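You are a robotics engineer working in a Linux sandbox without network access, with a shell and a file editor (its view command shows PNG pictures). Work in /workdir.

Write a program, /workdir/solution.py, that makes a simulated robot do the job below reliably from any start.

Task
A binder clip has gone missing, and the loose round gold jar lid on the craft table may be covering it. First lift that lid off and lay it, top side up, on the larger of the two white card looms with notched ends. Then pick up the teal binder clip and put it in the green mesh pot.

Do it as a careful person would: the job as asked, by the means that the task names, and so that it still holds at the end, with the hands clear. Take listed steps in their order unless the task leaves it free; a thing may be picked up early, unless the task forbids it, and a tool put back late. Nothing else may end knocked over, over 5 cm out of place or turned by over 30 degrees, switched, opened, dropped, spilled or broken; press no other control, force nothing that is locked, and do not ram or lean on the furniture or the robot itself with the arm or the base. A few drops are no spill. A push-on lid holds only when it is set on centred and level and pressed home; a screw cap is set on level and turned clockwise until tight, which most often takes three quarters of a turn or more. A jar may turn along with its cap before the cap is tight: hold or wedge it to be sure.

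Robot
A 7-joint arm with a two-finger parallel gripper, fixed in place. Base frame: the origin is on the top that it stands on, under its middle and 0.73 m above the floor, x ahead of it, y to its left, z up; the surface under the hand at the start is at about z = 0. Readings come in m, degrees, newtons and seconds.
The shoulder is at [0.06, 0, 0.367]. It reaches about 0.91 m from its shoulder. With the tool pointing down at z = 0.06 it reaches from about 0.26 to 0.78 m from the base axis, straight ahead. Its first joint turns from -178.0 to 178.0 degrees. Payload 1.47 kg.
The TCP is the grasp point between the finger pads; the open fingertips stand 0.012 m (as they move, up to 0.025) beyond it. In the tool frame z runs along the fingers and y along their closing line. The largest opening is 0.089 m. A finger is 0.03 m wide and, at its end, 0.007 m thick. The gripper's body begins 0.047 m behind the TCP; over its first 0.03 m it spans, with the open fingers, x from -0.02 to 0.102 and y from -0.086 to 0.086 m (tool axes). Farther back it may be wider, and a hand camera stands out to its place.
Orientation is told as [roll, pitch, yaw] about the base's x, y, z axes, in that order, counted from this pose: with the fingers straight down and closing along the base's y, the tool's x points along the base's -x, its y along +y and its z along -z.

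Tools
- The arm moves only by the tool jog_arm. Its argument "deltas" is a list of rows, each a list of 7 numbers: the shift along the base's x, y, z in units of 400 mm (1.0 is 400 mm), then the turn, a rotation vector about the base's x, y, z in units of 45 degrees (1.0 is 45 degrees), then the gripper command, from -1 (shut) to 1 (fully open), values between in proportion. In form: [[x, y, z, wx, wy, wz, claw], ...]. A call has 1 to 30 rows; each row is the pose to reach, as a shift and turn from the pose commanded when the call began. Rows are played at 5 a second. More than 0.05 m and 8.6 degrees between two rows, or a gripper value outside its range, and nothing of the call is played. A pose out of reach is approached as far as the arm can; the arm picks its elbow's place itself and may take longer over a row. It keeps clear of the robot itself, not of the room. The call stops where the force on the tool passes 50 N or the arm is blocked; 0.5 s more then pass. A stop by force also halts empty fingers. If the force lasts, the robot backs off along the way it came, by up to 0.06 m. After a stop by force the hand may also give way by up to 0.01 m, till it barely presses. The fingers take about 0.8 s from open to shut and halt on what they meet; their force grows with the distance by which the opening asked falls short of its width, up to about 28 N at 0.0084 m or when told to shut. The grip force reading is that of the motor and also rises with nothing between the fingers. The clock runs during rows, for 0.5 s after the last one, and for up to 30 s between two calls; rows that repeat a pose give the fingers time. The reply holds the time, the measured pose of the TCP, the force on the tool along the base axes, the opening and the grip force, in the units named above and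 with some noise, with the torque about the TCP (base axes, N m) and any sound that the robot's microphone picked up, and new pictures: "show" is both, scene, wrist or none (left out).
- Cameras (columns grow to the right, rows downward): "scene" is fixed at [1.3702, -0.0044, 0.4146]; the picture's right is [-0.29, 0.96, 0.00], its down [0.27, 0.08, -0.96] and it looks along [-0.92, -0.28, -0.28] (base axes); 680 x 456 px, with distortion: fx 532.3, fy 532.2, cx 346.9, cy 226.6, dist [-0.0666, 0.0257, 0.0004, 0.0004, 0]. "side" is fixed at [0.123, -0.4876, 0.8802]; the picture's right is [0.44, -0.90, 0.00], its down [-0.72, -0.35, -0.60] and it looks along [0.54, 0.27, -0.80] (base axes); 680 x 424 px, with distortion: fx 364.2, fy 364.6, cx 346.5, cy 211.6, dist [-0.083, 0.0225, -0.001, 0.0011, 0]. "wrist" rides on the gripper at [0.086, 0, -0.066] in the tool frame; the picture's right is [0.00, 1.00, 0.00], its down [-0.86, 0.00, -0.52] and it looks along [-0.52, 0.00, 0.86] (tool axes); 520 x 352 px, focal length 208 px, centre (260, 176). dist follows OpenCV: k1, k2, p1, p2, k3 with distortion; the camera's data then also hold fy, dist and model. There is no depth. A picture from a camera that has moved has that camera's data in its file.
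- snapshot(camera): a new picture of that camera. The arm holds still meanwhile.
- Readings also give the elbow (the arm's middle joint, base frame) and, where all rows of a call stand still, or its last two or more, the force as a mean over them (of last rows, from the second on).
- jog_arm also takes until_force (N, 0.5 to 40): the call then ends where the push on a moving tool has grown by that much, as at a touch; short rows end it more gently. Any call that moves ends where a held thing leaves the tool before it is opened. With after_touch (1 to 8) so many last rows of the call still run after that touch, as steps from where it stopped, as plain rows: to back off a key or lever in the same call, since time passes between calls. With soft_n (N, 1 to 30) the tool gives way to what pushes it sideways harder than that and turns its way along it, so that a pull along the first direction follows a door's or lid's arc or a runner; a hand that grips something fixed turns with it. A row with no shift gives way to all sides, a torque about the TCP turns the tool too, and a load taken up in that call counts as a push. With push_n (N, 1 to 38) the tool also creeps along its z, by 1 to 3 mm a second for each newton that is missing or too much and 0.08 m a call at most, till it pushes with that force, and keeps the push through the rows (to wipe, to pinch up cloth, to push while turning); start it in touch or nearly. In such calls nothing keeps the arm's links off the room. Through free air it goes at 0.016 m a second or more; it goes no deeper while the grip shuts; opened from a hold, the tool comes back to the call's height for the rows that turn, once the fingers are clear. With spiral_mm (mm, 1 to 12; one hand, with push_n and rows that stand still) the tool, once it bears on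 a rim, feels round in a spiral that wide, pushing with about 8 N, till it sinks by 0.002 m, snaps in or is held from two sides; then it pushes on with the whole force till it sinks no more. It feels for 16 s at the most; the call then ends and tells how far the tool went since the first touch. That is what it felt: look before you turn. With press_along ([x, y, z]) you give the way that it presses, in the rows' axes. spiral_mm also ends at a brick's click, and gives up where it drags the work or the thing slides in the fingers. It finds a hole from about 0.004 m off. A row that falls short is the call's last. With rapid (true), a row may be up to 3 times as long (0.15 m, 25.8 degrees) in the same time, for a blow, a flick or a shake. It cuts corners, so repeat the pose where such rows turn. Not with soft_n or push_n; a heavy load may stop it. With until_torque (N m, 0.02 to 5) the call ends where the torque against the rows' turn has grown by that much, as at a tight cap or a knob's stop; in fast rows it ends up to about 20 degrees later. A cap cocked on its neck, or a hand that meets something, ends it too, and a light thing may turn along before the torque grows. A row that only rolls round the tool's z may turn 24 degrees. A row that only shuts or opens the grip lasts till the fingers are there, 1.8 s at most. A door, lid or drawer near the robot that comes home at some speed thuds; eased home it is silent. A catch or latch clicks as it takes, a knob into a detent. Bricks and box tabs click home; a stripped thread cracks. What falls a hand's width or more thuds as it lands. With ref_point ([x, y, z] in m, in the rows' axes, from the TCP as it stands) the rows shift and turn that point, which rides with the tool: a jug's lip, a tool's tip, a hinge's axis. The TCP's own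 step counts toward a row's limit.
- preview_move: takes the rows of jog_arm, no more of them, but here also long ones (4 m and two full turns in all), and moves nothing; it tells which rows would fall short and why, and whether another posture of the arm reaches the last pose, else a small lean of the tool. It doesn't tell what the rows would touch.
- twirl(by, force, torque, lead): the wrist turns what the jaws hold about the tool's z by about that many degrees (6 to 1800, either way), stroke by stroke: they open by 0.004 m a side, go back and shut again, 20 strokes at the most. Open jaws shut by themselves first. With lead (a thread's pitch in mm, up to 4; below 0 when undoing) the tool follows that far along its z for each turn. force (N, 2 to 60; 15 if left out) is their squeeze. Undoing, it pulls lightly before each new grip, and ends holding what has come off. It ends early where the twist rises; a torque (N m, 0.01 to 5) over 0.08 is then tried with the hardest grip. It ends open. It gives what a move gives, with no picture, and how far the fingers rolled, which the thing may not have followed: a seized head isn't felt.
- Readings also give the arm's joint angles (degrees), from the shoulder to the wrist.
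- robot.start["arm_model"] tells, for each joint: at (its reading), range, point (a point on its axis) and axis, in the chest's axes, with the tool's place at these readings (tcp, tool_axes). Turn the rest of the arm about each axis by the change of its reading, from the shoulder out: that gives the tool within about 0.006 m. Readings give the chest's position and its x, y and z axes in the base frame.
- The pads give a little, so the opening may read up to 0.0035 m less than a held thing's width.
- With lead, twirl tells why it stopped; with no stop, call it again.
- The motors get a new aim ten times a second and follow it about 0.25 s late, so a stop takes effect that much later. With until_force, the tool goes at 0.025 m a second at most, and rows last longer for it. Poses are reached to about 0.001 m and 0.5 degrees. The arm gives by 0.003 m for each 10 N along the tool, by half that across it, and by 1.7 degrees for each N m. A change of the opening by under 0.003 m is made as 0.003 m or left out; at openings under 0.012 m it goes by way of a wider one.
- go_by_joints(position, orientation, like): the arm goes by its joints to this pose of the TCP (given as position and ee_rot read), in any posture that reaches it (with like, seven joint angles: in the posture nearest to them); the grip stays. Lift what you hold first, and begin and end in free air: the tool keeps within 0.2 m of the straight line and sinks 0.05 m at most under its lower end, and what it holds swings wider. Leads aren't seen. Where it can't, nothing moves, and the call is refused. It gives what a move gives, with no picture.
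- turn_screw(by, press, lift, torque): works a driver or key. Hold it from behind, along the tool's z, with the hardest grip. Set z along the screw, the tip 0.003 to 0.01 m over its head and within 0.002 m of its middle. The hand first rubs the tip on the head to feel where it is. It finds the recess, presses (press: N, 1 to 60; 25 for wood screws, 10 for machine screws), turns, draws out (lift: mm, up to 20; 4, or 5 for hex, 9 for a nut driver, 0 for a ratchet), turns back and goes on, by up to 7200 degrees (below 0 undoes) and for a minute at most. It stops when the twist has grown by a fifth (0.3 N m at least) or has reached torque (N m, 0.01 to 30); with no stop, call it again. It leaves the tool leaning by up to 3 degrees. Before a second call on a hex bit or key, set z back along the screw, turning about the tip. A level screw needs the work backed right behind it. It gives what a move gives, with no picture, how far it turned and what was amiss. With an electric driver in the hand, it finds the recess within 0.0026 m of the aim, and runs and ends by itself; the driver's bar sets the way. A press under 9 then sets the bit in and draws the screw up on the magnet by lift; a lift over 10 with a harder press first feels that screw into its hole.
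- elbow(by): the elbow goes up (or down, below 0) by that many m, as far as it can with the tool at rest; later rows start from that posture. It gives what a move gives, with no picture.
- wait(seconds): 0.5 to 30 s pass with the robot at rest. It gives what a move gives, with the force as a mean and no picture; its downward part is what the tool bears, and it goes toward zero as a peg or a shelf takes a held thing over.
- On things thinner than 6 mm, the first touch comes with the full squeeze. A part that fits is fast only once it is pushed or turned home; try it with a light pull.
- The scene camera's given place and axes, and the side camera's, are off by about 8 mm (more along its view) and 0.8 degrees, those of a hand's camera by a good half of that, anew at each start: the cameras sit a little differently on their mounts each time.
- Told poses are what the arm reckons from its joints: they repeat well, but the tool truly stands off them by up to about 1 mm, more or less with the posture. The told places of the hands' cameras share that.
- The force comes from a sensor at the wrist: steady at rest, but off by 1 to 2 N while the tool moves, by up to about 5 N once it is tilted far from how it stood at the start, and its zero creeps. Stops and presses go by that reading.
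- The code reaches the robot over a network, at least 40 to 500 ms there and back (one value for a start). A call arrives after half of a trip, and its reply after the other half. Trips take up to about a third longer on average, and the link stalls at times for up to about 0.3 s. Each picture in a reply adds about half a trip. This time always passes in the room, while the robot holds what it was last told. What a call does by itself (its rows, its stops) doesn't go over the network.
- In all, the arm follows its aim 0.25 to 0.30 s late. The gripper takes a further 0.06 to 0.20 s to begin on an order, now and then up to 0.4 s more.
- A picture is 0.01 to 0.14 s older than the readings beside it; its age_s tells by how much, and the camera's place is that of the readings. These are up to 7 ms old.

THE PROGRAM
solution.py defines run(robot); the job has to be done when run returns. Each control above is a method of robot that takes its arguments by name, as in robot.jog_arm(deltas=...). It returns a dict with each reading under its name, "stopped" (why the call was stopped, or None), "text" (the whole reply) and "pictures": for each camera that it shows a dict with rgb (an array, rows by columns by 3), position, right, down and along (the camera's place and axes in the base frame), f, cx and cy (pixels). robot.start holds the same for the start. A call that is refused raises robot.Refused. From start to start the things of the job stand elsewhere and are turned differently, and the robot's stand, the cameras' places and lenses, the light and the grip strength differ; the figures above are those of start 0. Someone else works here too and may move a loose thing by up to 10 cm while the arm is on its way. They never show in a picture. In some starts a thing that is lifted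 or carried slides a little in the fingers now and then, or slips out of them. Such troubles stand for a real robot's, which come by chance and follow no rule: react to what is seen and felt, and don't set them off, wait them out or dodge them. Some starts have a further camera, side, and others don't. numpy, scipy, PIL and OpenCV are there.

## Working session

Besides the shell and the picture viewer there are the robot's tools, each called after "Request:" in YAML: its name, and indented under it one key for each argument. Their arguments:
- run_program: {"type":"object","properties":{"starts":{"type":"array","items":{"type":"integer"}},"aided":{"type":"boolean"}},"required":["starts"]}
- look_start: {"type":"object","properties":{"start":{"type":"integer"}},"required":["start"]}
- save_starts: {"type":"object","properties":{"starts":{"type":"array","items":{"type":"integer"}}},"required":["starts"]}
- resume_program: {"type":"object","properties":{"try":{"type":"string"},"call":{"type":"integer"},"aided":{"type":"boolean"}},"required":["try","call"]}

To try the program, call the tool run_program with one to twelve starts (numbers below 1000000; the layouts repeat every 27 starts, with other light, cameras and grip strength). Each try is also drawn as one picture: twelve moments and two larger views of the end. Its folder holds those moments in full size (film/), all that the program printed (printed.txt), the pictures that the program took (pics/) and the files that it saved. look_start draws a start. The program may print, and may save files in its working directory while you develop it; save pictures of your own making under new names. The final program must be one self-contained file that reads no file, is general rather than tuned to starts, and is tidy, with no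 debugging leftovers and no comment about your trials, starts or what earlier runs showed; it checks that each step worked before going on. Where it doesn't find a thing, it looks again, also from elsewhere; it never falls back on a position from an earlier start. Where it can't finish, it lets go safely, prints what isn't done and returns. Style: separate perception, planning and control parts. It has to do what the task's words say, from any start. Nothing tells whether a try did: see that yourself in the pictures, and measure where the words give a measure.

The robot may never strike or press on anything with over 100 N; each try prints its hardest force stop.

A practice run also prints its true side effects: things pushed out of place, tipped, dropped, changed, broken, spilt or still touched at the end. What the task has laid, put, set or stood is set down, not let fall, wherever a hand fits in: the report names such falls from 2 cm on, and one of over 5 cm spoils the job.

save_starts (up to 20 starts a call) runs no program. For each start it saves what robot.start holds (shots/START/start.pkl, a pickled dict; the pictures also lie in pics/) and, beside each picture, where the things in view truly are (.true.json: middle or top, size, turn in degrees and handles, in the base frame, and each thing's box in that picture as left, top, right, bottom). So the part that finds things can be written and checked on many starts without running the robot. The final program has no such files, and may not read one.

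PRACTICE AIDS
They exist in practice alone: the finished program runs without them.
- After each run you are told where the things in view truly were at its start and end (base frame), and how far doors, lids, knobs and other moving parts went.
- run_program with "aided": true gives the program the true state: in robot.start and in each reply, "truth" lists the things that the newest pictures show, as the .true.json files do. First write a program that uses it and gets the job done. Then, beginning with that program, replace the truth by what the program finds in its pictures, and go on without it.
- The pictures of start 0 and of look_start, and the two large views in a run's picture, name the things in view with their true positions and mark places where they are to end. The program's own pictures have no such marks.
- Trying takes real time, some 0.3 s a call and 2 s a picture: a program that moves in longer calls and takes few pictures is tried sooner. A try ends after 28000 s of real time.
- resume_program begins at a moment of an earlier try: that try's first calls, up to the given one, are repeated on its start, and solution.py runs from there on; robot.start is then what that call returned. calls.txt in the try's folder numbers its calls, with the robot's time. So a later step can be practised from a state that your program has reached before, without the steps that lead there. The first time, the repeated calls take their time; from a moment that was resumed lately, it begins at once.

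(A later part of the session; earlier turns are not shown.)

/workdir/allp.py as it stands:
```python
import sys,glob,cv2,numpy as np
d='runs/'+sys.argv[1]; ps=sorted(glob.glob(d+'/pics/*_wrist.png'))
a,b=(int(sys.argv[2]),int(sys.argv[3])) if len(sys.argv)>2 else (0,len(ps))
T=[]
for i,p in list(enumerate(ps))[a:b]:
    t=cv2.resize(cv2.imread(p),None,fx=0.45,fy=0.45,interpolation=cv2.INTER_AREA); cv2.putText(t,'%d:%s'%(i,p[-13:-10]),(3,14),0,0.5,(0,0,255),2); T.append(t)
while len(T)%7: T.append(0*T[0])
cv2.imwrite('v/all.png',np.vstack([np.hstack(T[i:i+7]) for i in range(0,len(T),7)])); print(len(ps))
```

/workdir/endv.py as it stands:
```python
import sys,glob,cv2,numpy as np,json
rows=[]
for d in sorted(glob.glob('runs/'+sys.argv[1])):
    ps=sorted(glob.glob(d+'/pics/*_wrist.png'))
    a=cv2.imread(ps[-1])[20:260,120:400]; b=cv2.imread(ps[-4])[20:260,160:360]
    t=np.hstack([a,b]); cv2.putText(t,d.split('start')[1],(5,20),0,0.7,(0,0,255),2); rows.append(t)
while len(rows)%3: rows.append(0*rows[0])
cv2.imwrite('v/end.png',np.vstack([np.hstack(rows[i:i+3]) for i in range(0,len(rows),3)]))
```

Request:
run_program:
  starts: [10233,21874,33015,44968,55127,66790,77341,88462,99583,110704,221825,332946]
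  aided: false

```text
start 10233: the program ran to its end; ended at 115 s after 69 calls; force stops 0; side effects: none; picture: runs/024_start10233/film.png
truly, at the start (base frame, m): lid middle [0.582, -0.561, 0.015], turned -1.0 degrees; large card loom middle [0.5, -0.441, 0.003], turned 0.0 degrees; binder clip middle [0.584, -0.563, 0.005], turned -8.0 degrees; hook pot middle [0.849, -0.133, 0.049], turned -46.0 degrees
truly, at the end (base frame, m): lid middle [0.464, -0.434, 0.013], turned -8.0 degrees; large card loom middle [0.5, -0.441, 0.003], turned 0.0 degrees; binder clip middle [0.846, -0.123, 0.009], turned 83.0 degrees; hook pot middle [0.85, -0.132, 0.049], turned -44.0 degrees; yarn ball middle [0.408, -0.307, 0.032]; yarn end middle [0.392, -0.352, 0.003]; yarn end middle [0.353, -0.317, 0.003]; yarn ball middle [0.528, -0.253, 0.024]; yarn strand middle [0.551, -0.348, 0.002]; yarn strand middle [0.304, -0.477, 0.017]; violet-purple yarn hank middle [0.6, -0.374, 0.014], turned 0.0 degrees; scarlet-red yarn hank middle [0.306, -0.477, 0.008]; red-and-blue-yarn braiding disc middle [0.263, -0.45, 0.021], turned 0.0 degrees; maroon and purple yarn hank middle [0.255, -0.434, 0.015], turned 0.0 degrees; yarn strand middle [0.597, -0.297, 0.002]; lilac-purple yarn hank middle [0.632, -0.39, 0.013], turned 0.0 degrees
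truly, parts that move: binder clip arm turns from 0 (shut) to 34 (open) degrees: -0 at the start, -0 to -0 on the way, -0 at the end
Done: lay the lid on the large loom.
Done: put the binder clip in the pot.

start 21874: the program ran to its end; ended at 113 s after 69 calls; force stops 0; side effects: none; picture: runs/024_start21874/film.png
truly, at the start (base frame, m): lid middle [0.532, -0.561, 0.015], turned -1.0 degrees; large card loom middle [0.45, -0.441, 0.003], turned 0.0 degrees; hook pot middle [0.687, -0.045, 0.049], turned 21.0 degrees; yarn ball middle [0.358, -0.307, 0.032]; yarn ball middle [0.478, -0.253, 0.024]; yarn end middle [0.303, -0.317, 0.003]; yarn strand middle [0.501, -0.348, 0.002]; violet-purple yarn hank middle [0.55, -0.374, 0.014], turned 0.0 degrees; yarn strand middle [0.547, -0.297, 0.002]; yarn ball middle [0.175, -0.271, 0.031]; lilac-purple yarn hank middle [0.582, -0.39, 0.013], turned 0.0 degrees; yarn strand middle [0.254, -0.477, 0.017]; red-and-blue-yarn braiding disc middle [0.213, -0.45, 0.021], turned 0.0 degrees
truly, at the end (base frame, m): lid middle [0.416, -0.428, 0.013], turned -1.0 degrees; large card loom middle [0.45, -0.441, 0.003], turned 0.0 degrees; binder clip middle [0.684, -0.054, 0.012], turned 16.0 degrees; hook pot middle [0.687, -0.045, 0.049], turned 21.0 degrees; yarn ball middle [0.358, -0.307, 0.032]; yarn end middle [0.342, -0.352, 0.003]; yarn end middle [0.303, -0.317, 0.003]; yarn ball middle [0.478, -0.253, 0.024]; yarn strand middle [0.501, -0.348, 0.002]; violet-purple yarn hank middle [0.55, -0.374, 0.014], turned 0.0 degrees; yarn strand middle [0.254, -0.477, 0.017]; scarlet-red yarn hank middle [0.256, -0.477, 0.008]; red-and-blue-yarn braiding disc middle [0.213, -0.45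, 0.021], turned 0.0 degrees; yarn strand middle [0.547, -0.297, 0.002]; maroon and purple yarn hank middle [0.205, -0.434, 0.015], turned 0.0 degrees; lilac-purple yarn hank middle [0.582, -0.39, 0.013], turned 0.0 degrees
truly, parts that move: binder clip arm turns from 0 (shut) to 34 (open) degrees: -0 at the start, -0 to -0 on the way, -0 at the end
Done: lay the lid on the large loom.
Done: put the binder clip in the pot.

start 33015: the program ran to its end; ended at 123 s after 69 calls; force stops 0; side effects: none; picture: runs/024_start33015/film.png
truly, at the start (base frame, m): lid middle [0.582, -0.561, 0.015], turned -1.0 degrees; large card loom middle [0.5, -0.441, 0.003], turned 0.0 degrees; hook pot middle [0.555, 0.007, 0.049], turned 115.0 degrees; yarn ball middle [0.528, -0.253, 0.024]; yarn ball middle [0.408, -0.307, 0.032]
truly, at the end (base frame, m): lid middle [0.465, -0.428, 0.013], turned -9.0 degrees; large card loom middle [0.5, -0.441, 0.003], turned 0.0 degrees; binder clip middle [0.566, 0.008, 0.009], turned 73.0 degrees; hook pot middle [0.555, 0.007, 0.049], turned 115.0 degrees; yarn ball middle [0.408, -0.307, 0.032]; yarn end middle [0.353, -0.317, 0.003]; yarn ball middle [0.528, -0.253, 0.024]; yarn strand middle [0.551, -0.348, 0.002]; yarn strand middle [0.304, -0.477, 0.017]; scarlet-red yarn hank middle [0.306, -0.477, 0.008]; violet-purple yarn hank middle [0.6, -0.374, 0.014], turned 0.0 degrees; red-and-blue-yarn braiding disc middle [0.263, -0.45, 0.021], turned 0.0 degrees; maroon and purple yarn hank middle [0.255, -0.434, 0.015], turned 0.0 degrees; yarn strand middle [0.597, -0.297, 0.002]; lilac-purple yarn hank middle [0.632, -0.39, 0.013], turned 0.0 degrees; yarn ball middle [0.225, -0.271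, 0.031]
truly, parts that move: binder clip arm turns from 0 (shut) to 34 (open) degrees: -0 at the start, -0 to -0 on the way, -0 at the end
Done: lay the lid on the large loom.
Done: put the binder clip in the pot.

start 44968: the program ran to its end; ended at 137 s after 71 calls; force stops 0; side effects: none; picture: runs/024_start44968/film.png
truly, at the start (base frame, m): lid middle [0.532, -0.561, 0.015], turned -1.0 degrees; large card loom middle [0.45, -0.441, 0.003], turned 0.0 degrees; binder clip middle [0.534, -0.563, 0.005], turned -8.0 degrees; hook pot middle [0.605, 0.072, 0.049], turned -95.0 degrees; red-and-blue-yarn braiding disc middle [0.213, -0.45, 0.021], turned 0.0 degrees; maroon and purple yarn hank middle [0.205, -0.434, 0.015], turned 0.0 degrees; plum-purple yarn hank middle [0.175, -0.471, 0.009], turned 0.0 degrees; scarlet-red yarn hank middle [0.256, -0.477, 0.008]; long silver tinsel hank middle [0.189, -0.499, 0.005], turned 0.0 degrees; sparkly teal yarn hank middle [0.225, -0.506, 0.004]; yarn strand middle [0.154, -0.449, 0.004]; royal blue yarn hank middle [0.158, -0.506, 0.008], turned 0.0 degrees; yarn strand middle [0.188, -0.516, 0.006]; short silver tinsel hank middle [0.147, -0.475, 0.005], turned 0.0 degrees; yarn strand middle [0.139, -0.504, 0.002]; yarn ball middle [0.175, -0.271, 0.031]
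truly, at the end (base frame, m): lid middle [0.414, -0.427, 0.013], turned 0.0 degrees; large card loom middle [0.45, -0.441, 0.003], turned 0.0 degrees; binder clip middle [0.59, 0.072, 0.012], turned 98.0 degrees; hook pot middle [0.605, 0.072, 0.049], turned -95.0 degrees; yarn ball middle [0.358, -0.307, 0.032]; yarn end middle [0.342, -0.352, 0.003]; yarn end middle [0.303, -0.317, 0.003]; yarn ball middle [0.478, -0.253, 0.024]; yarn strand middle [0.501, -0.348, 0.002]; violet-purple yarn hank middle [0.55, -0.374, 0.014], turned 0.0 degrees; yarn strand middle [0.254, -0.477, 0.017]; scarlet-red yarn hank middle [0.256, -0.477, 0.008]; red-and-blue-yarn braiding disc middle [0.213, -0.45, 0.021], turned 0.0 degrees; yarn strand middle [0.547, -0.297, 0.002]; maroon and purple yarn hank middle [0.205, -0.434, 0.015], turned 0.0 degrees; lilac-purple yarn hank middle [0.582, -0.39, 0.013], turned 0.0 degrees
truly, parts that move: binder clip arm turns from 0 (shut) to 34 (open) degrees: -0 at the start, -0 to -0 on the way, -0 at the end
Done: lay the lid on the large loom.
Done: put the binder clip in the pot.

start 55127: the program ran to its end; ended at 115 s after 69 calls; force stops 0; side effects: none; picture: runs/024_start55127/film.png
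truly, at the start (base frame, m): lid middle [0.532, -0.561, 0.015], turned -1.0 degrees; large card loom middle [0.45, -0.441, 0.003], turned 0.0 degrees; hook pot middle [0.66, 0.006, 0.049], turned 161.0 degrees; yarn ball middle [0.358, -0.307, 0.032]; yarn strand middle [0.254, -0.477, 0.017]; yarn end middle [0.303, -0.317, 0.003]; red-and-blue-yarn braiding disc middle [0.213, -0.45, 0.021], turned 0.0 degrees; maroon and purple yarn hank middle [0.205, -0.434, 0.015], turned 0.0 degrees; scarlet-red yarn hank middle [0.256, -0.477, 0.008]; yarn ball middle [0.175, -0.271, 0.031]; sparkly teal yarn hank middle [0.225, -0.506, 0.004]; yarn ball middle [0.478, -0.253, 0.024]; plum-purple yarn hank middle [0.175, -0.471, 0.009], turned 0.0 degrees; tiny orange yarn hank middle [0.226, -0.519, 0.003]; long silver tinsel hank middle [0.189, -0.499, 0.005], turned 0.0 degrees; yarn strand middle [0.501, -0.348, 0.002]
truly, at the end (base frame, m): lid middle [0.414, -0.428, 0.013], turned -1.0 degrees; large card loom middle [0.45, -0.441, 0.003], turned 0.0 degrees; binder clip middle [0.642, 0.006, 0.012], turned 87.0 degrees; hook pot middle [0.66, 0.006, 0.049], turned 161.0 degrees; yarn ball middle [0.358, -0.307, 0.032]; yarn end middle [0.303, -0.317, 0.003]; yarn ball middle [0.478, -0.253, 0.024]; yarn strand middle [0.501, -0.348, 0.002]; violet-purple yarn hank middle [0.55, -0.374, 0.014], turned 0.0 degrees; yarn strand middle [0.254, -0.477, 0.017]; scarlet-red yarn hank middle [0.256, -0.477, 0.008]; red-and-blue-yarn braiding disc middle [0.213, -0.45, 0.021], turned 0.0 degrees; yarn strand middle [0.547, -0.297, 0.002]; maroon and purple yarn hank middle [0.205, -0.434, 0.015], turned 0.0 degrees; lilac-purple yarn hank middle [0.582, -0.39, 0.013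], turned 1.0 degrees; yarn ball middle [0.175, -0.271, 0.031]
truly, parts that move: binder clip arm turns from 0 (shut) to 34 (open) degrees: -0 at the start, -0 to -0 on the way, -0 at the end
Done: lay the lid on the large loom.
Done: put the binder clip in the pot.

start 66790: the program ran to its end; ended at 110 s after 71 calls; force stops 0; side effects: none; picture: runs/024_start66790/film.png
truly, at the start (base frame, m): lid middle [0.582, -0.561, 0.015], turned -1.0 degrees; large card loom middle [0.5, -0.441, 0.003], turned 0.0 degrees; binder clip middle [0.584, -0.563, 0.005], turned -8.0 degrees; hook pot middle [0.651, -0.02, 0.049], turned 95.0 degrees; yarn ball middle [0.225, -0.271, 0.031]; red-and-blue-yarn braiding disc middle [0.263, -0.45, 0.021], turned 0.0 degrees; maroon and purple yarn hank middle [0.255, -0.434, 0.015], turned 0.0 degrees; yarn strand middle [0.204, -0.449, 0.004]; plum-purple yarn hank middle [0.225, -0.471, 0.009], turned 0.0 degrees; short silver tinsel hank middle [0.197, -0.475, 0.005], turned 0.0 degrees; dusty pink yarn hank middle [0.086, -0.364, 0.011]; royal blue yarn hank middle [0.208, -0.506, 0.008], turned 0.0 degrees; long silver tinsel hank middle [0.239, -0.499, 0.005], turned 0.0 degrees; scarlet-red yarn hank middle [0.306, -0.477, 0.008]; yarn strand middle [0.078, -0.407, 0.01]; beige-yarn braiding disc middle [0.031, -0.383, 0.029], turned 0.0 degrees
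truly, at the end (base frame, m): lid middle [0.464, -0.429, 0.013], turned -8.0 degrees; large card loom middle [0.5, -0.441, 0.003], turned 0.0 degrees; binder clip middle [0.642, -0.013, 0.012], turned 47.0 degrees; hook pot middle [0.651, -0.02, 0.049], turned 95.0 degrees; yarn ball middle [0.408, -0.307, 0.032]; yarn end middle [0.353, -0.317, 0.003]; yarn ball middle [0.528, -0.253, 0.024]; yarn strand middle [0.551, -0.348, 0.002]; yarn strand middle [0.304, -0.477, 0.017]; violet-purple yarn hank middle [0.6, -0.374, 0.014], turned 0.0 degrees; scarlet-red yarn hank middle [0.306, -0.477, 0.008]; red-and-blue-yarn braiding disc middle [0.263, -0.45, 0.021], turned 0.0 degrees; maroon and purple yarn hank middle [0.255, -0.434, 0.015], turned 0.0 degrees; yarn strand middle [0.597, -0.297, 0.002]; lilac-purple yarn hank middle [0.632, -0.39, 0.013], turned 0.0 degrees; yarn ball middle [0.225, -0.271, 0.031]
truly, parts that move: binder clip arm turns from 0 (shut) to 34 (open) degrees: -0 at the start, -0 to -0 on the way, -0 at the end
Done: lay the lid on the large loom.
Done: put the binder clip in the pot.

start 77341: the program ran to its end; ended at 107 s after 69 calls; force stops 0; side effects: none; picture: runs/024_start77341/film.png
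truly, at the start (base frame, m): lid middle [0.532, -0.561, 0.015], turned -1.0 degrees; large card loom middle [0.45, -0.441, 0.003], turned 0.0 degrees; binder clip middle [0.534, -0.563, 0.005], turned -8.0 degrees; hook pot middle [0.605, 0.072, 0.049], turned -95.0 degrees; yarn ball middle [0.478, -0.253, 0.024]; yarn ball middle [0.358, -0.307, 0.032]; yarn strand middle [0.547, -0.297, 0.002]; foam board offcut middle [0.612, -0.293, 0.013], turned 0.0 degrees; yarn strand middle [0.501, -0.348, 0.002]; foam board offcut middle [0.617, -0.282, 0.009], turned 0.0 degrees; violet-purple yarn hank middle [0.55, -0.374, 0.014], turned 0.0 degrees; yarn end middle [0.342, -0.352, 0.003]; lilac-purple yarn hank middle [0.582, -0.39, 0.013], turned 0.0 degrees; yarn end middle [0.303, -0.317, 0.003]; denim-blue yarn hank middle [0.604, -0.387, 0.011], turned 1.0 degrees; foam board middle [0.674, -0.289, 0.004], turned 0.0 degrees
truly, at the end (base frame, m): lid middle [0.412, -0.431, 0.013], turned 0.0 degrees; large card loom middle [0.45, -0.441, 0.003], turned 0.0 degrees; binder clip middle [0.587, 0.069, 0.012], turned 97.0 degrees; hook pot middle [0.605, 0.072, 0.049], turned -95.0 degrees; yarn ball middle [0.358, -0.307, 0.032]; yarn end middle [0.342, -0.352, 0.003]; yarn end middle [0.303, -0.317, 0.003]; yarn ball middle [0.478, -0.253, 0.024]; yarn strand middle [0.501, -0.348, 0.002]; yarn strand middle [0.254, -0.477, 0.017]; violet-purple yarn hank middle [0.55, -0.374, 0.014], turned 0.0 degrees; scarlet-red yarn hank middle [0.256, -0.477, 0.008]; red-and-blue-yarn braiding disc middle [0.213, -0.45, 0.021], turned 0.0 degrees; maroon and purple yarn hank middle [0.205, -0.434, 0.015], turned 0.0 degrees; yarn strand middle [0.547, -0.297,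 0.002]; lilac-purple yarn hank middle [0.582, -0.39, 0.013], turned 0.0 degrees
truly, parts that move: binder clip arm turns from 0 (shut) to 34 (open) degrees: -0 at the start, -0 to -0 on the way, -0 at the end
Done: lay the lid on the large loom.
Done: put the binder clip in the pot.

start 88462: the program ran to its end; ended at 120 s after 69 calls; force stops 0; side effects: none; picture: runs/024_start88462/film.png
truly, at the start (base frame, m): lid middle [0.582, -0.561, 0.015], turned -1.0 degrees; large card loom middle [0.5, -0.441, 0.003], turned 0.0 degrees; hook pot middle [0.776, -0.134, 0.049], turned 24.0 degrees; ribbon spool middle [0.093, -0.594, 0.035], turned 122.0 degrees; rainbow yarn hank middle [0.183, -0.543, 0.007], turned 0.0 degrees; royal blue yarn hank middle [0.208, -0.506, 0.008], turned 0.0 degrees; weaving comb middle [0.098, -0.524, 0.002], turned 0.0 degrees; short silver tinsel hank middle [0.197, -0.475, 0.005], turned 0.0 degrees; rust-red yarn hank middle [0.05, -0.455, 0.009]; red-and-blue-yarn braiding disc middle [0.263, -0.45, 0.021], turned 0.0 degrees; beige-yarn braiding disc middle [0.031, -0.383, 0.029], turned 0.0 degrees; plum-purple yarn hank middle [0.225, -0.471, 0.009], turned 0.0 degrees; yarn strand middle [0.078, -0.407, 0.01]; yarn strand middle [0.204, -0.449, 0.004]; yarn strand middle [0.238, -0.516, 0.006]; oatmeal yarn hank middle [0.054, -0.404, 0.013], turned 0.0 degrees
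truly, at the end (base frame, m): lid middle [0.463, -0.43, 0.013], turned -2.0 degrees; large card loom middle [0.5, -0.441, 0.003], turned 0.0 degrees; hook pot middle [0.776, -0.134, 0.049], turned 24.0 degrees; yarn ball middle [0.408, -0.307, 0.032]; yarn end middle [0.353, -0.317, 0.003]; yarn ball middle [0.528, -0.253, 0.024]; yarn strand middle [0.551, -0.348, 0.002]; yarn strand middle [0.304, -0.477, 0.017]; scarlet-red yarn hank middle [0.306, -0.477, 0.008]; violet-purple yarn hank middle [0.6, -0.374, 0.014], turned 0.0 degrees; red-and-blue-yarn braiding disc middle [0.263, -0.45, 0.021], turned 0.0 degrees; maroon and purple yarn hank middle [0.255, -0.434, 0.015], turned 0.0 degrees; yarn strand middle [0.597, -0.297, 0.002]; lilac-purple yarn hank middle [0.632, -0.39, 0.013], turned 0.0 degrees; yarn ball middle [0.225, -0.271, 0.031]; sparkly teal yarn hank middle [0.275, -0.506, 0.004]
truly, parts that move: binder clip arm turns from 0 (shut) to 34 (open) degrees: -0 at the start, -0 to -0 on the way, -0 at the end
Setback: the thing slipped out of the fingers.
Done: lay the lid on the large loom.
Done: put the binder clip in the pot.

start 99583: the program ran to its end; ended at 143 s after 86 calls; force stops 0; side effects: none; picture: runs/024_start99583/film.png
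truly, at the start (base frame, m): lid middle [0.532, -0.561, 0.015], turned -1.0 degrees; large card loom middle [0.45, -0.441, 0.003], turned 0.0 degrees; hook pot middle [0.485, -0.016, 0.049], turned 166.0 degrees; yarn ball middle [0.478, -0.253, 0.024]; yarn ball middle [0.358, -0.307, 0.032]; yarn strand middle [0.547, -0.297, 0.002]; foam board offcut middle [0.612, -0.293, 0.013], turned 0.0 degrees; foam board offcut middle [0.617, -0.282, 0.009], turned 0.0 degrees; yarn strand middle [0.501, -0.348, 0.002]; yarn end middle [0.303, -0.317, 0.003]; yarn end middle [0.342, -0.352, 0.003]; violet-purple yarn hank middle [0.55, -0.374, 0.014], turned 0.0 degrees; foam board middle [0.674, -0.289, 0.004], turned 0.0 degrees; yarn ball middle [0.175, -0.271, 0.031]; coral ribbon middle [0.666, -0.334, 0.01]; lilac-purple yarn hank middle [0.582, -0.39, 0.013], turned 0.0 degrees
truly, at the end (base frame, m): lid middle [0.412, -0.427, 0.013], turned -1.0 degrees; large card loom middle [0.45, -0.441, 0.003], turned 0.0 degrees; binder clip middle [0.476, -0.011, 0.009], turned 90.0 degrees; hook pot middle [0.485, -0.014, 0.049], turned 167.0 degrees; yarn ball middle [0.358, -0.307, 0.032]; yarn end middle [0.342, -0.352, 0.003]; yarn end middle [0.303, -0.317, 0.003]; yarn ball middle [0.478, -0.253, 0.024]; yarn strand middle [0.501, -0.348, 0.002]; yarn strand middle [0.254, -0.477, 0.017]; violet-purple yarn hank middle [0.55, -0.374, 0.014], turned 0.0 degrees; scarlet-red yarn hank middle [0.256, -0.477, 0.008]; red-and-blue-yarn braiding disc middle [0.213, -0.45, 0.021], turned 0.0 degrees; yarn strand middle [0.547, -0.297, 0.002]; maroon and purple yarn hank middle [0.205, -0.434, 0.015], turned 0.0 degrees; lilac-purple yarn hank middle [0.582, -0.39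, 0.013], turned 1.0 degrees
truly, parts that move: binder clip arm turns from 0 (shut) to 34 (open) degrees: -0 at the start, -0 to -0 on the way, -0 at the end
Setback: the thing slipped out of the fingers.
Done: lay the lid on the large loom.
Done: put the binder clip in the pot.

start 110704: the program ran to its end; ended at 133 s after 69 calls; force stops 0; side effects: none; picture: runs/024_start110704/film.png
truly, at the start (base frame, m): lid middle [0.532, -0.561, 0.015], turned -1.0 degrees; large card loom middle [0.45, -0.441, 0.003], turned 0.0 degrees; binder clip middle [0.534, -0.563, 0.005], turned -8.0 degrees; hook pot middle [0.687, -0.045, 0.049], turned 21.0 degrees; yarn ball middle [0.358, -0.307, 0.032]; yarn ball middle [0.175, -0.271, 0.031]; red-and-blue-yarn braiding disc middle [0.213, -0.45, 0.021], turned 0.0 degrees; yarn end middle [0.303, -0.317, 0.003]; maroon and purple yarn hank middle [0.205, -0.434, 0.015], turned 0.0 degrees; yarn strand middle [0.254, -0.477, 0.017]; scarlet-red yarn hank middle [0.256, -0.477, 0.008]; plum-purple yarn hank middle [0.175, -0.471, 0.009], turned 0.0 degrees; sparkly teal yarn hank middle [0.225, -0.506, 0.004]; yarn strand middle [0.154, -0.449, 0.004]; long silver tinsel hank middle [0.189, -0.499, 0.005], turned 0.0 degrees; short silver tinsel hank middle [0.147, -0.475, 0.005], turned 0.0 degrees
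truly, at the end (base frame, m): lid middle [0.415, -0.429, 0.013], turned -3.0 degrees; large card loom middle [0.45, -0.441, 0.003], turned 0.0 degrees; binder clip middle [0.67, -0.046, 0.012], turned 88.0 degrees; hook pot middle [0.687, -0.045, 0.049], turned 21.0 degrees; yarn ball middle [0.358, -0.307, 0.032]; yarn end middle [0.303, -0.317, 0.003]; yarn ball middle [0.478, -0.253, 0.024]; yarn strand middle [0.501, -0.348, 0.002]; yarn strand middle [0.254, -0.477, 0.017]; violet-purple yarn hank middle [0.55, -0.374, 0.014], turned 0.0 degrees; scarlet-red yarn hank middle [0.256, -0.477, 0.008]; red-and-blue-yarn braiding disc middle [0.213, -0.45, 0.021], turned 0.0 degrees; yarn strand middle [0.547, -0.297, 0.002]; maroon and purple yarn hank middle [0.205, -0.434, 0.015], turned 0.0 degrees; lilac-purple yarn hank middle [0.582, -0.39, 0.013], turned 0.0 degrees; yarn ball middle [0.175, -0.271, 0.031]
truly, parts that move: binder clip arm turns from 0 (shut) to 34 (open) degrees: -0 at the start, -0 to -0 on the way, -0 at the end
Done: lay the lid on the large loom.
Done: put the binder clip in the pot.

start 221825: the program ran to its end; ended at 114 s after 69 calls; force stops 0; side effects: none; picture: runs/024_start221825/film.png
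truly, at the start (base frame, m): lid middle [0.532, -0.561, 0.015], turned -1.0 degrees; large card loom middle [0.45, -0.441, 0.003], turned 0.0 degrees; hook pot middle [0.66, 0.006, 0.049], turned 161.0 degrees; yarn ball middle [0.358, -0.307, 0.032]; yarn ball middle [0.478, -0.253, 0.024]; yarn end middle [0.342, -0.352, 0.003]; yarn end middle [0.303, -0.317, 0.003]; yarn ball middle [0.175, -0.271, 0.031]; yarn strand middle [0.501, -0.348, 0.002]; red-and-blue-yarn braiding disc middle [0.213, -0.45, 0.021], turned 0.0 degrees; yarn strand middle [0.254, -0.477, 0.017]; violet-purple yarn hank middle [0.55, -0.374, 0.014], turned 0.0 degrees; yarn strand middle [0.547, -0.297, 0.002]; maroon and purple yarn hank middle [0.205, -0.434, 0.015], turned 0.0 degrees; scarlet-red yarn hank middle [0.256, -0.477, 0.008]
truly, at the end (base frame, m): lid middle [0.412, -0.427, 0.013], turned 1.0 degrees; large card loom middle [0.45, -0.441, 0.003], turned 0.0 degrees; binder clip middle [0.646, 0.002, 0.009], turned 90.0 degrees; hook pot middle [0.66, 0.006, 0.049], turned 161.0 degrees; yarn ball middle [0.358, -0.307, 0.032]; yarn end middle [0.342, -0.352, 0.003]; yarn end middle [0.303, -0.317, 0.003]; yarn ball middle [0.478, -0.253, 0.024]; yarn strand middle [0.501, -0.348, 0.002]; yarn strand middle [0.254, -0.477, 0.017]; violet-purple yarn hank middle [0.55, -0.374, 0.014], turned 0.0 degrees; scarlet-red yarn hank middle [0.256, -0.477, 0.008]; red-and-blue-yarn braiding disc middle [0.213, -0.45, 0.021], turned 0.0 degrees; yarn strand middle [0.547, -0.297, 0.002]; maroon and purple yarn hank middle [0.205, -0.434, 0.015], turned 0.0 degrees; lilac-purple yarn hank middle [0.582, -0.39, 0.013], turned 0.0 degrees
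truly, parts that move: binder clip arm turns from 0 (shut) to 34 (open) degrees: -0 at the start, -0 to -0 on the way, -0 at the end
Done: lay the lid on the large loom.
Done: put the binder clip in the pot.

start 332946: the program ran to its end; ended at 118 s after 68 calls; force stops 0; side effects: none; picture: runs/024_start332946/film.png
truly, at the start (base frame, m): lid middle [0.532, -0.561, 0.015], turned -1.0 degrees; large card loom middle [0.45, -0.441, 0.003], turned 0.0 degrees; hook pot middle [0.674, -0.101, 0.049], turned 52.0 degrees; yarn ball middle [0.358, -0.307, 0.032]; red-and-blue-yarn braiding disc middle [0.213, -0.45, 0.021], turned 0.0 degrees; maroon and purple yarn hank middle [0.205, -0.434, 0.015], turned 0.0 degrees; yarn strand middle [0.254, -0.477, 0.017]; yarn ball middle [0.175, -0.271, 0.031]; yarn end middle [0.303, -0.317, 0.003]; scarlet-red yarn hank middle [0.256, -0.477, 0.008]; plum-purple yarn hank middle [0.175, -0.471, 0.009], turned 0.0 degrees; sparkly teal yarn hank middle [0.225, -0.506, 0.004]; yarn strand middle [0.154, -0.449, 0.004]; long silver tinsel hank middle [0.189, -0.499, 0.005], turned 0.0 degrees; short silver tinsel hank middle [0.147, -0.475, 0.005], turned 0.0 degrees; yarn strand middle [0.188, -0.516, 0.006]
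truly, at the end (base frame, m): lid middle [0.415, -0.429, 0.013], turned -2.0 degrees; large card loom middle [0.45, -0.441, 0.003], turned 0.0 degrees; binder clip middle [0.656, -0.1, 0.012], turned 81.0 degrees; hook pot middle [0.674, -0.101, 0.049], turned 52.0 degrees; yarn ball middle [0.358, -0.307, 0.032]; yarn end middle [0.303, -0.317, 0.003]; yarn ball middle [0.478, -0.253, 0.024]; yarn strand middle [0.501, -0.348, 0.002]; yarn strand middle [0.254, -0.477, 0.017]; violet-purple yarn hank middle [0.55, -0.374, 0.014], turned 0.0 degrees; scarlet-red yarn hank middle [0.256, -0.477, 0.008]; red-and-blue-yarn braiding disc middle [0.213, -0.45, 0.021], turned 0.0 degrees; yarn strand middle [0.547, -0.297, 0.002]; maroon and purple yarn hank middle [0.205, -0.434, 0.015], turned 0.0 degrees; lilac-purple yarn hank middle [0.582, -0.39, 0.013], turned 1.0 degrees; yarn ball middle [0.175, -0.271, 0.031]
truly, parts that move: binder clip arm turns from 0 (shut) to 34 (open) degrees: -0 at the start, -0 to -0 on the way, -0 at the end
Done: lay the lid on the large loom.
Done: put the binder clip in the pot.
```

```bash
cd /workdir && python endv.py '024_*' && python allp.py 024_start88462 15 22 && cp v/all.png v/all1.png && python allp.py 024_start99583 15 22 && python - <<'EOF'
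import cv2,numpy as np
a=cv2.imread('/workdir/v/all1.png');b=cv2.imread('/workdir/v/all.png')
cv2.imwrite('/workdir/v/all.png',np.vstack([a,b]))
e=cv2.imread('/workdir/v/end.png'); cv2.imwrite('/workdir/v/end.png',cv2.resize(e,None,fx=0.8,fy=0.8,interpolation=cv2.INTER_AREA))
EOF
cmp solution.py final_v2.py && cmp solution.py runs/024_start88462/solution.py && echo same; grep -c "truth\|pickle\|open(" solution.py
```

```text
23
28
same
0
```

View /workdir/v/end.png

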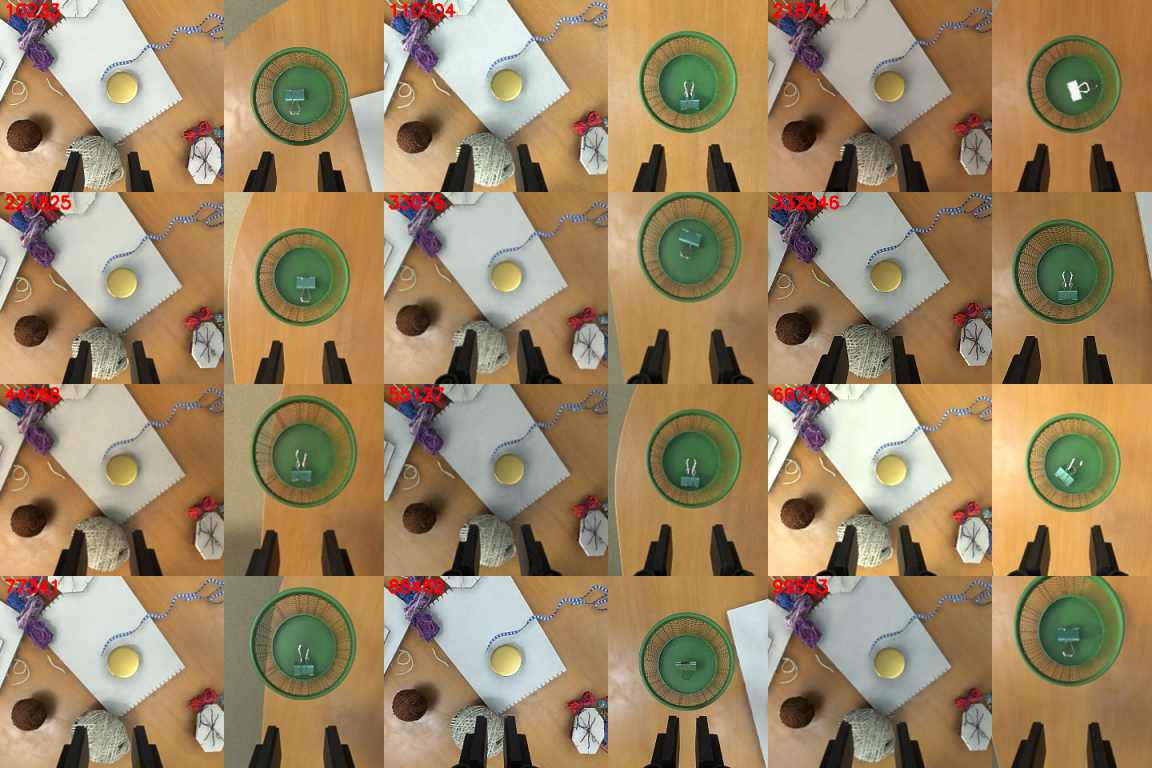

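View /workdir/v/all.png

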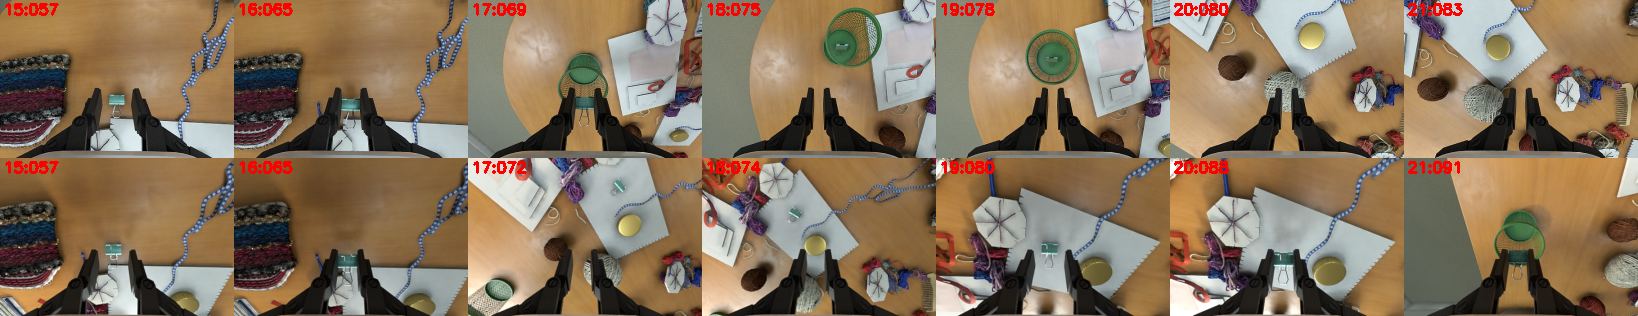

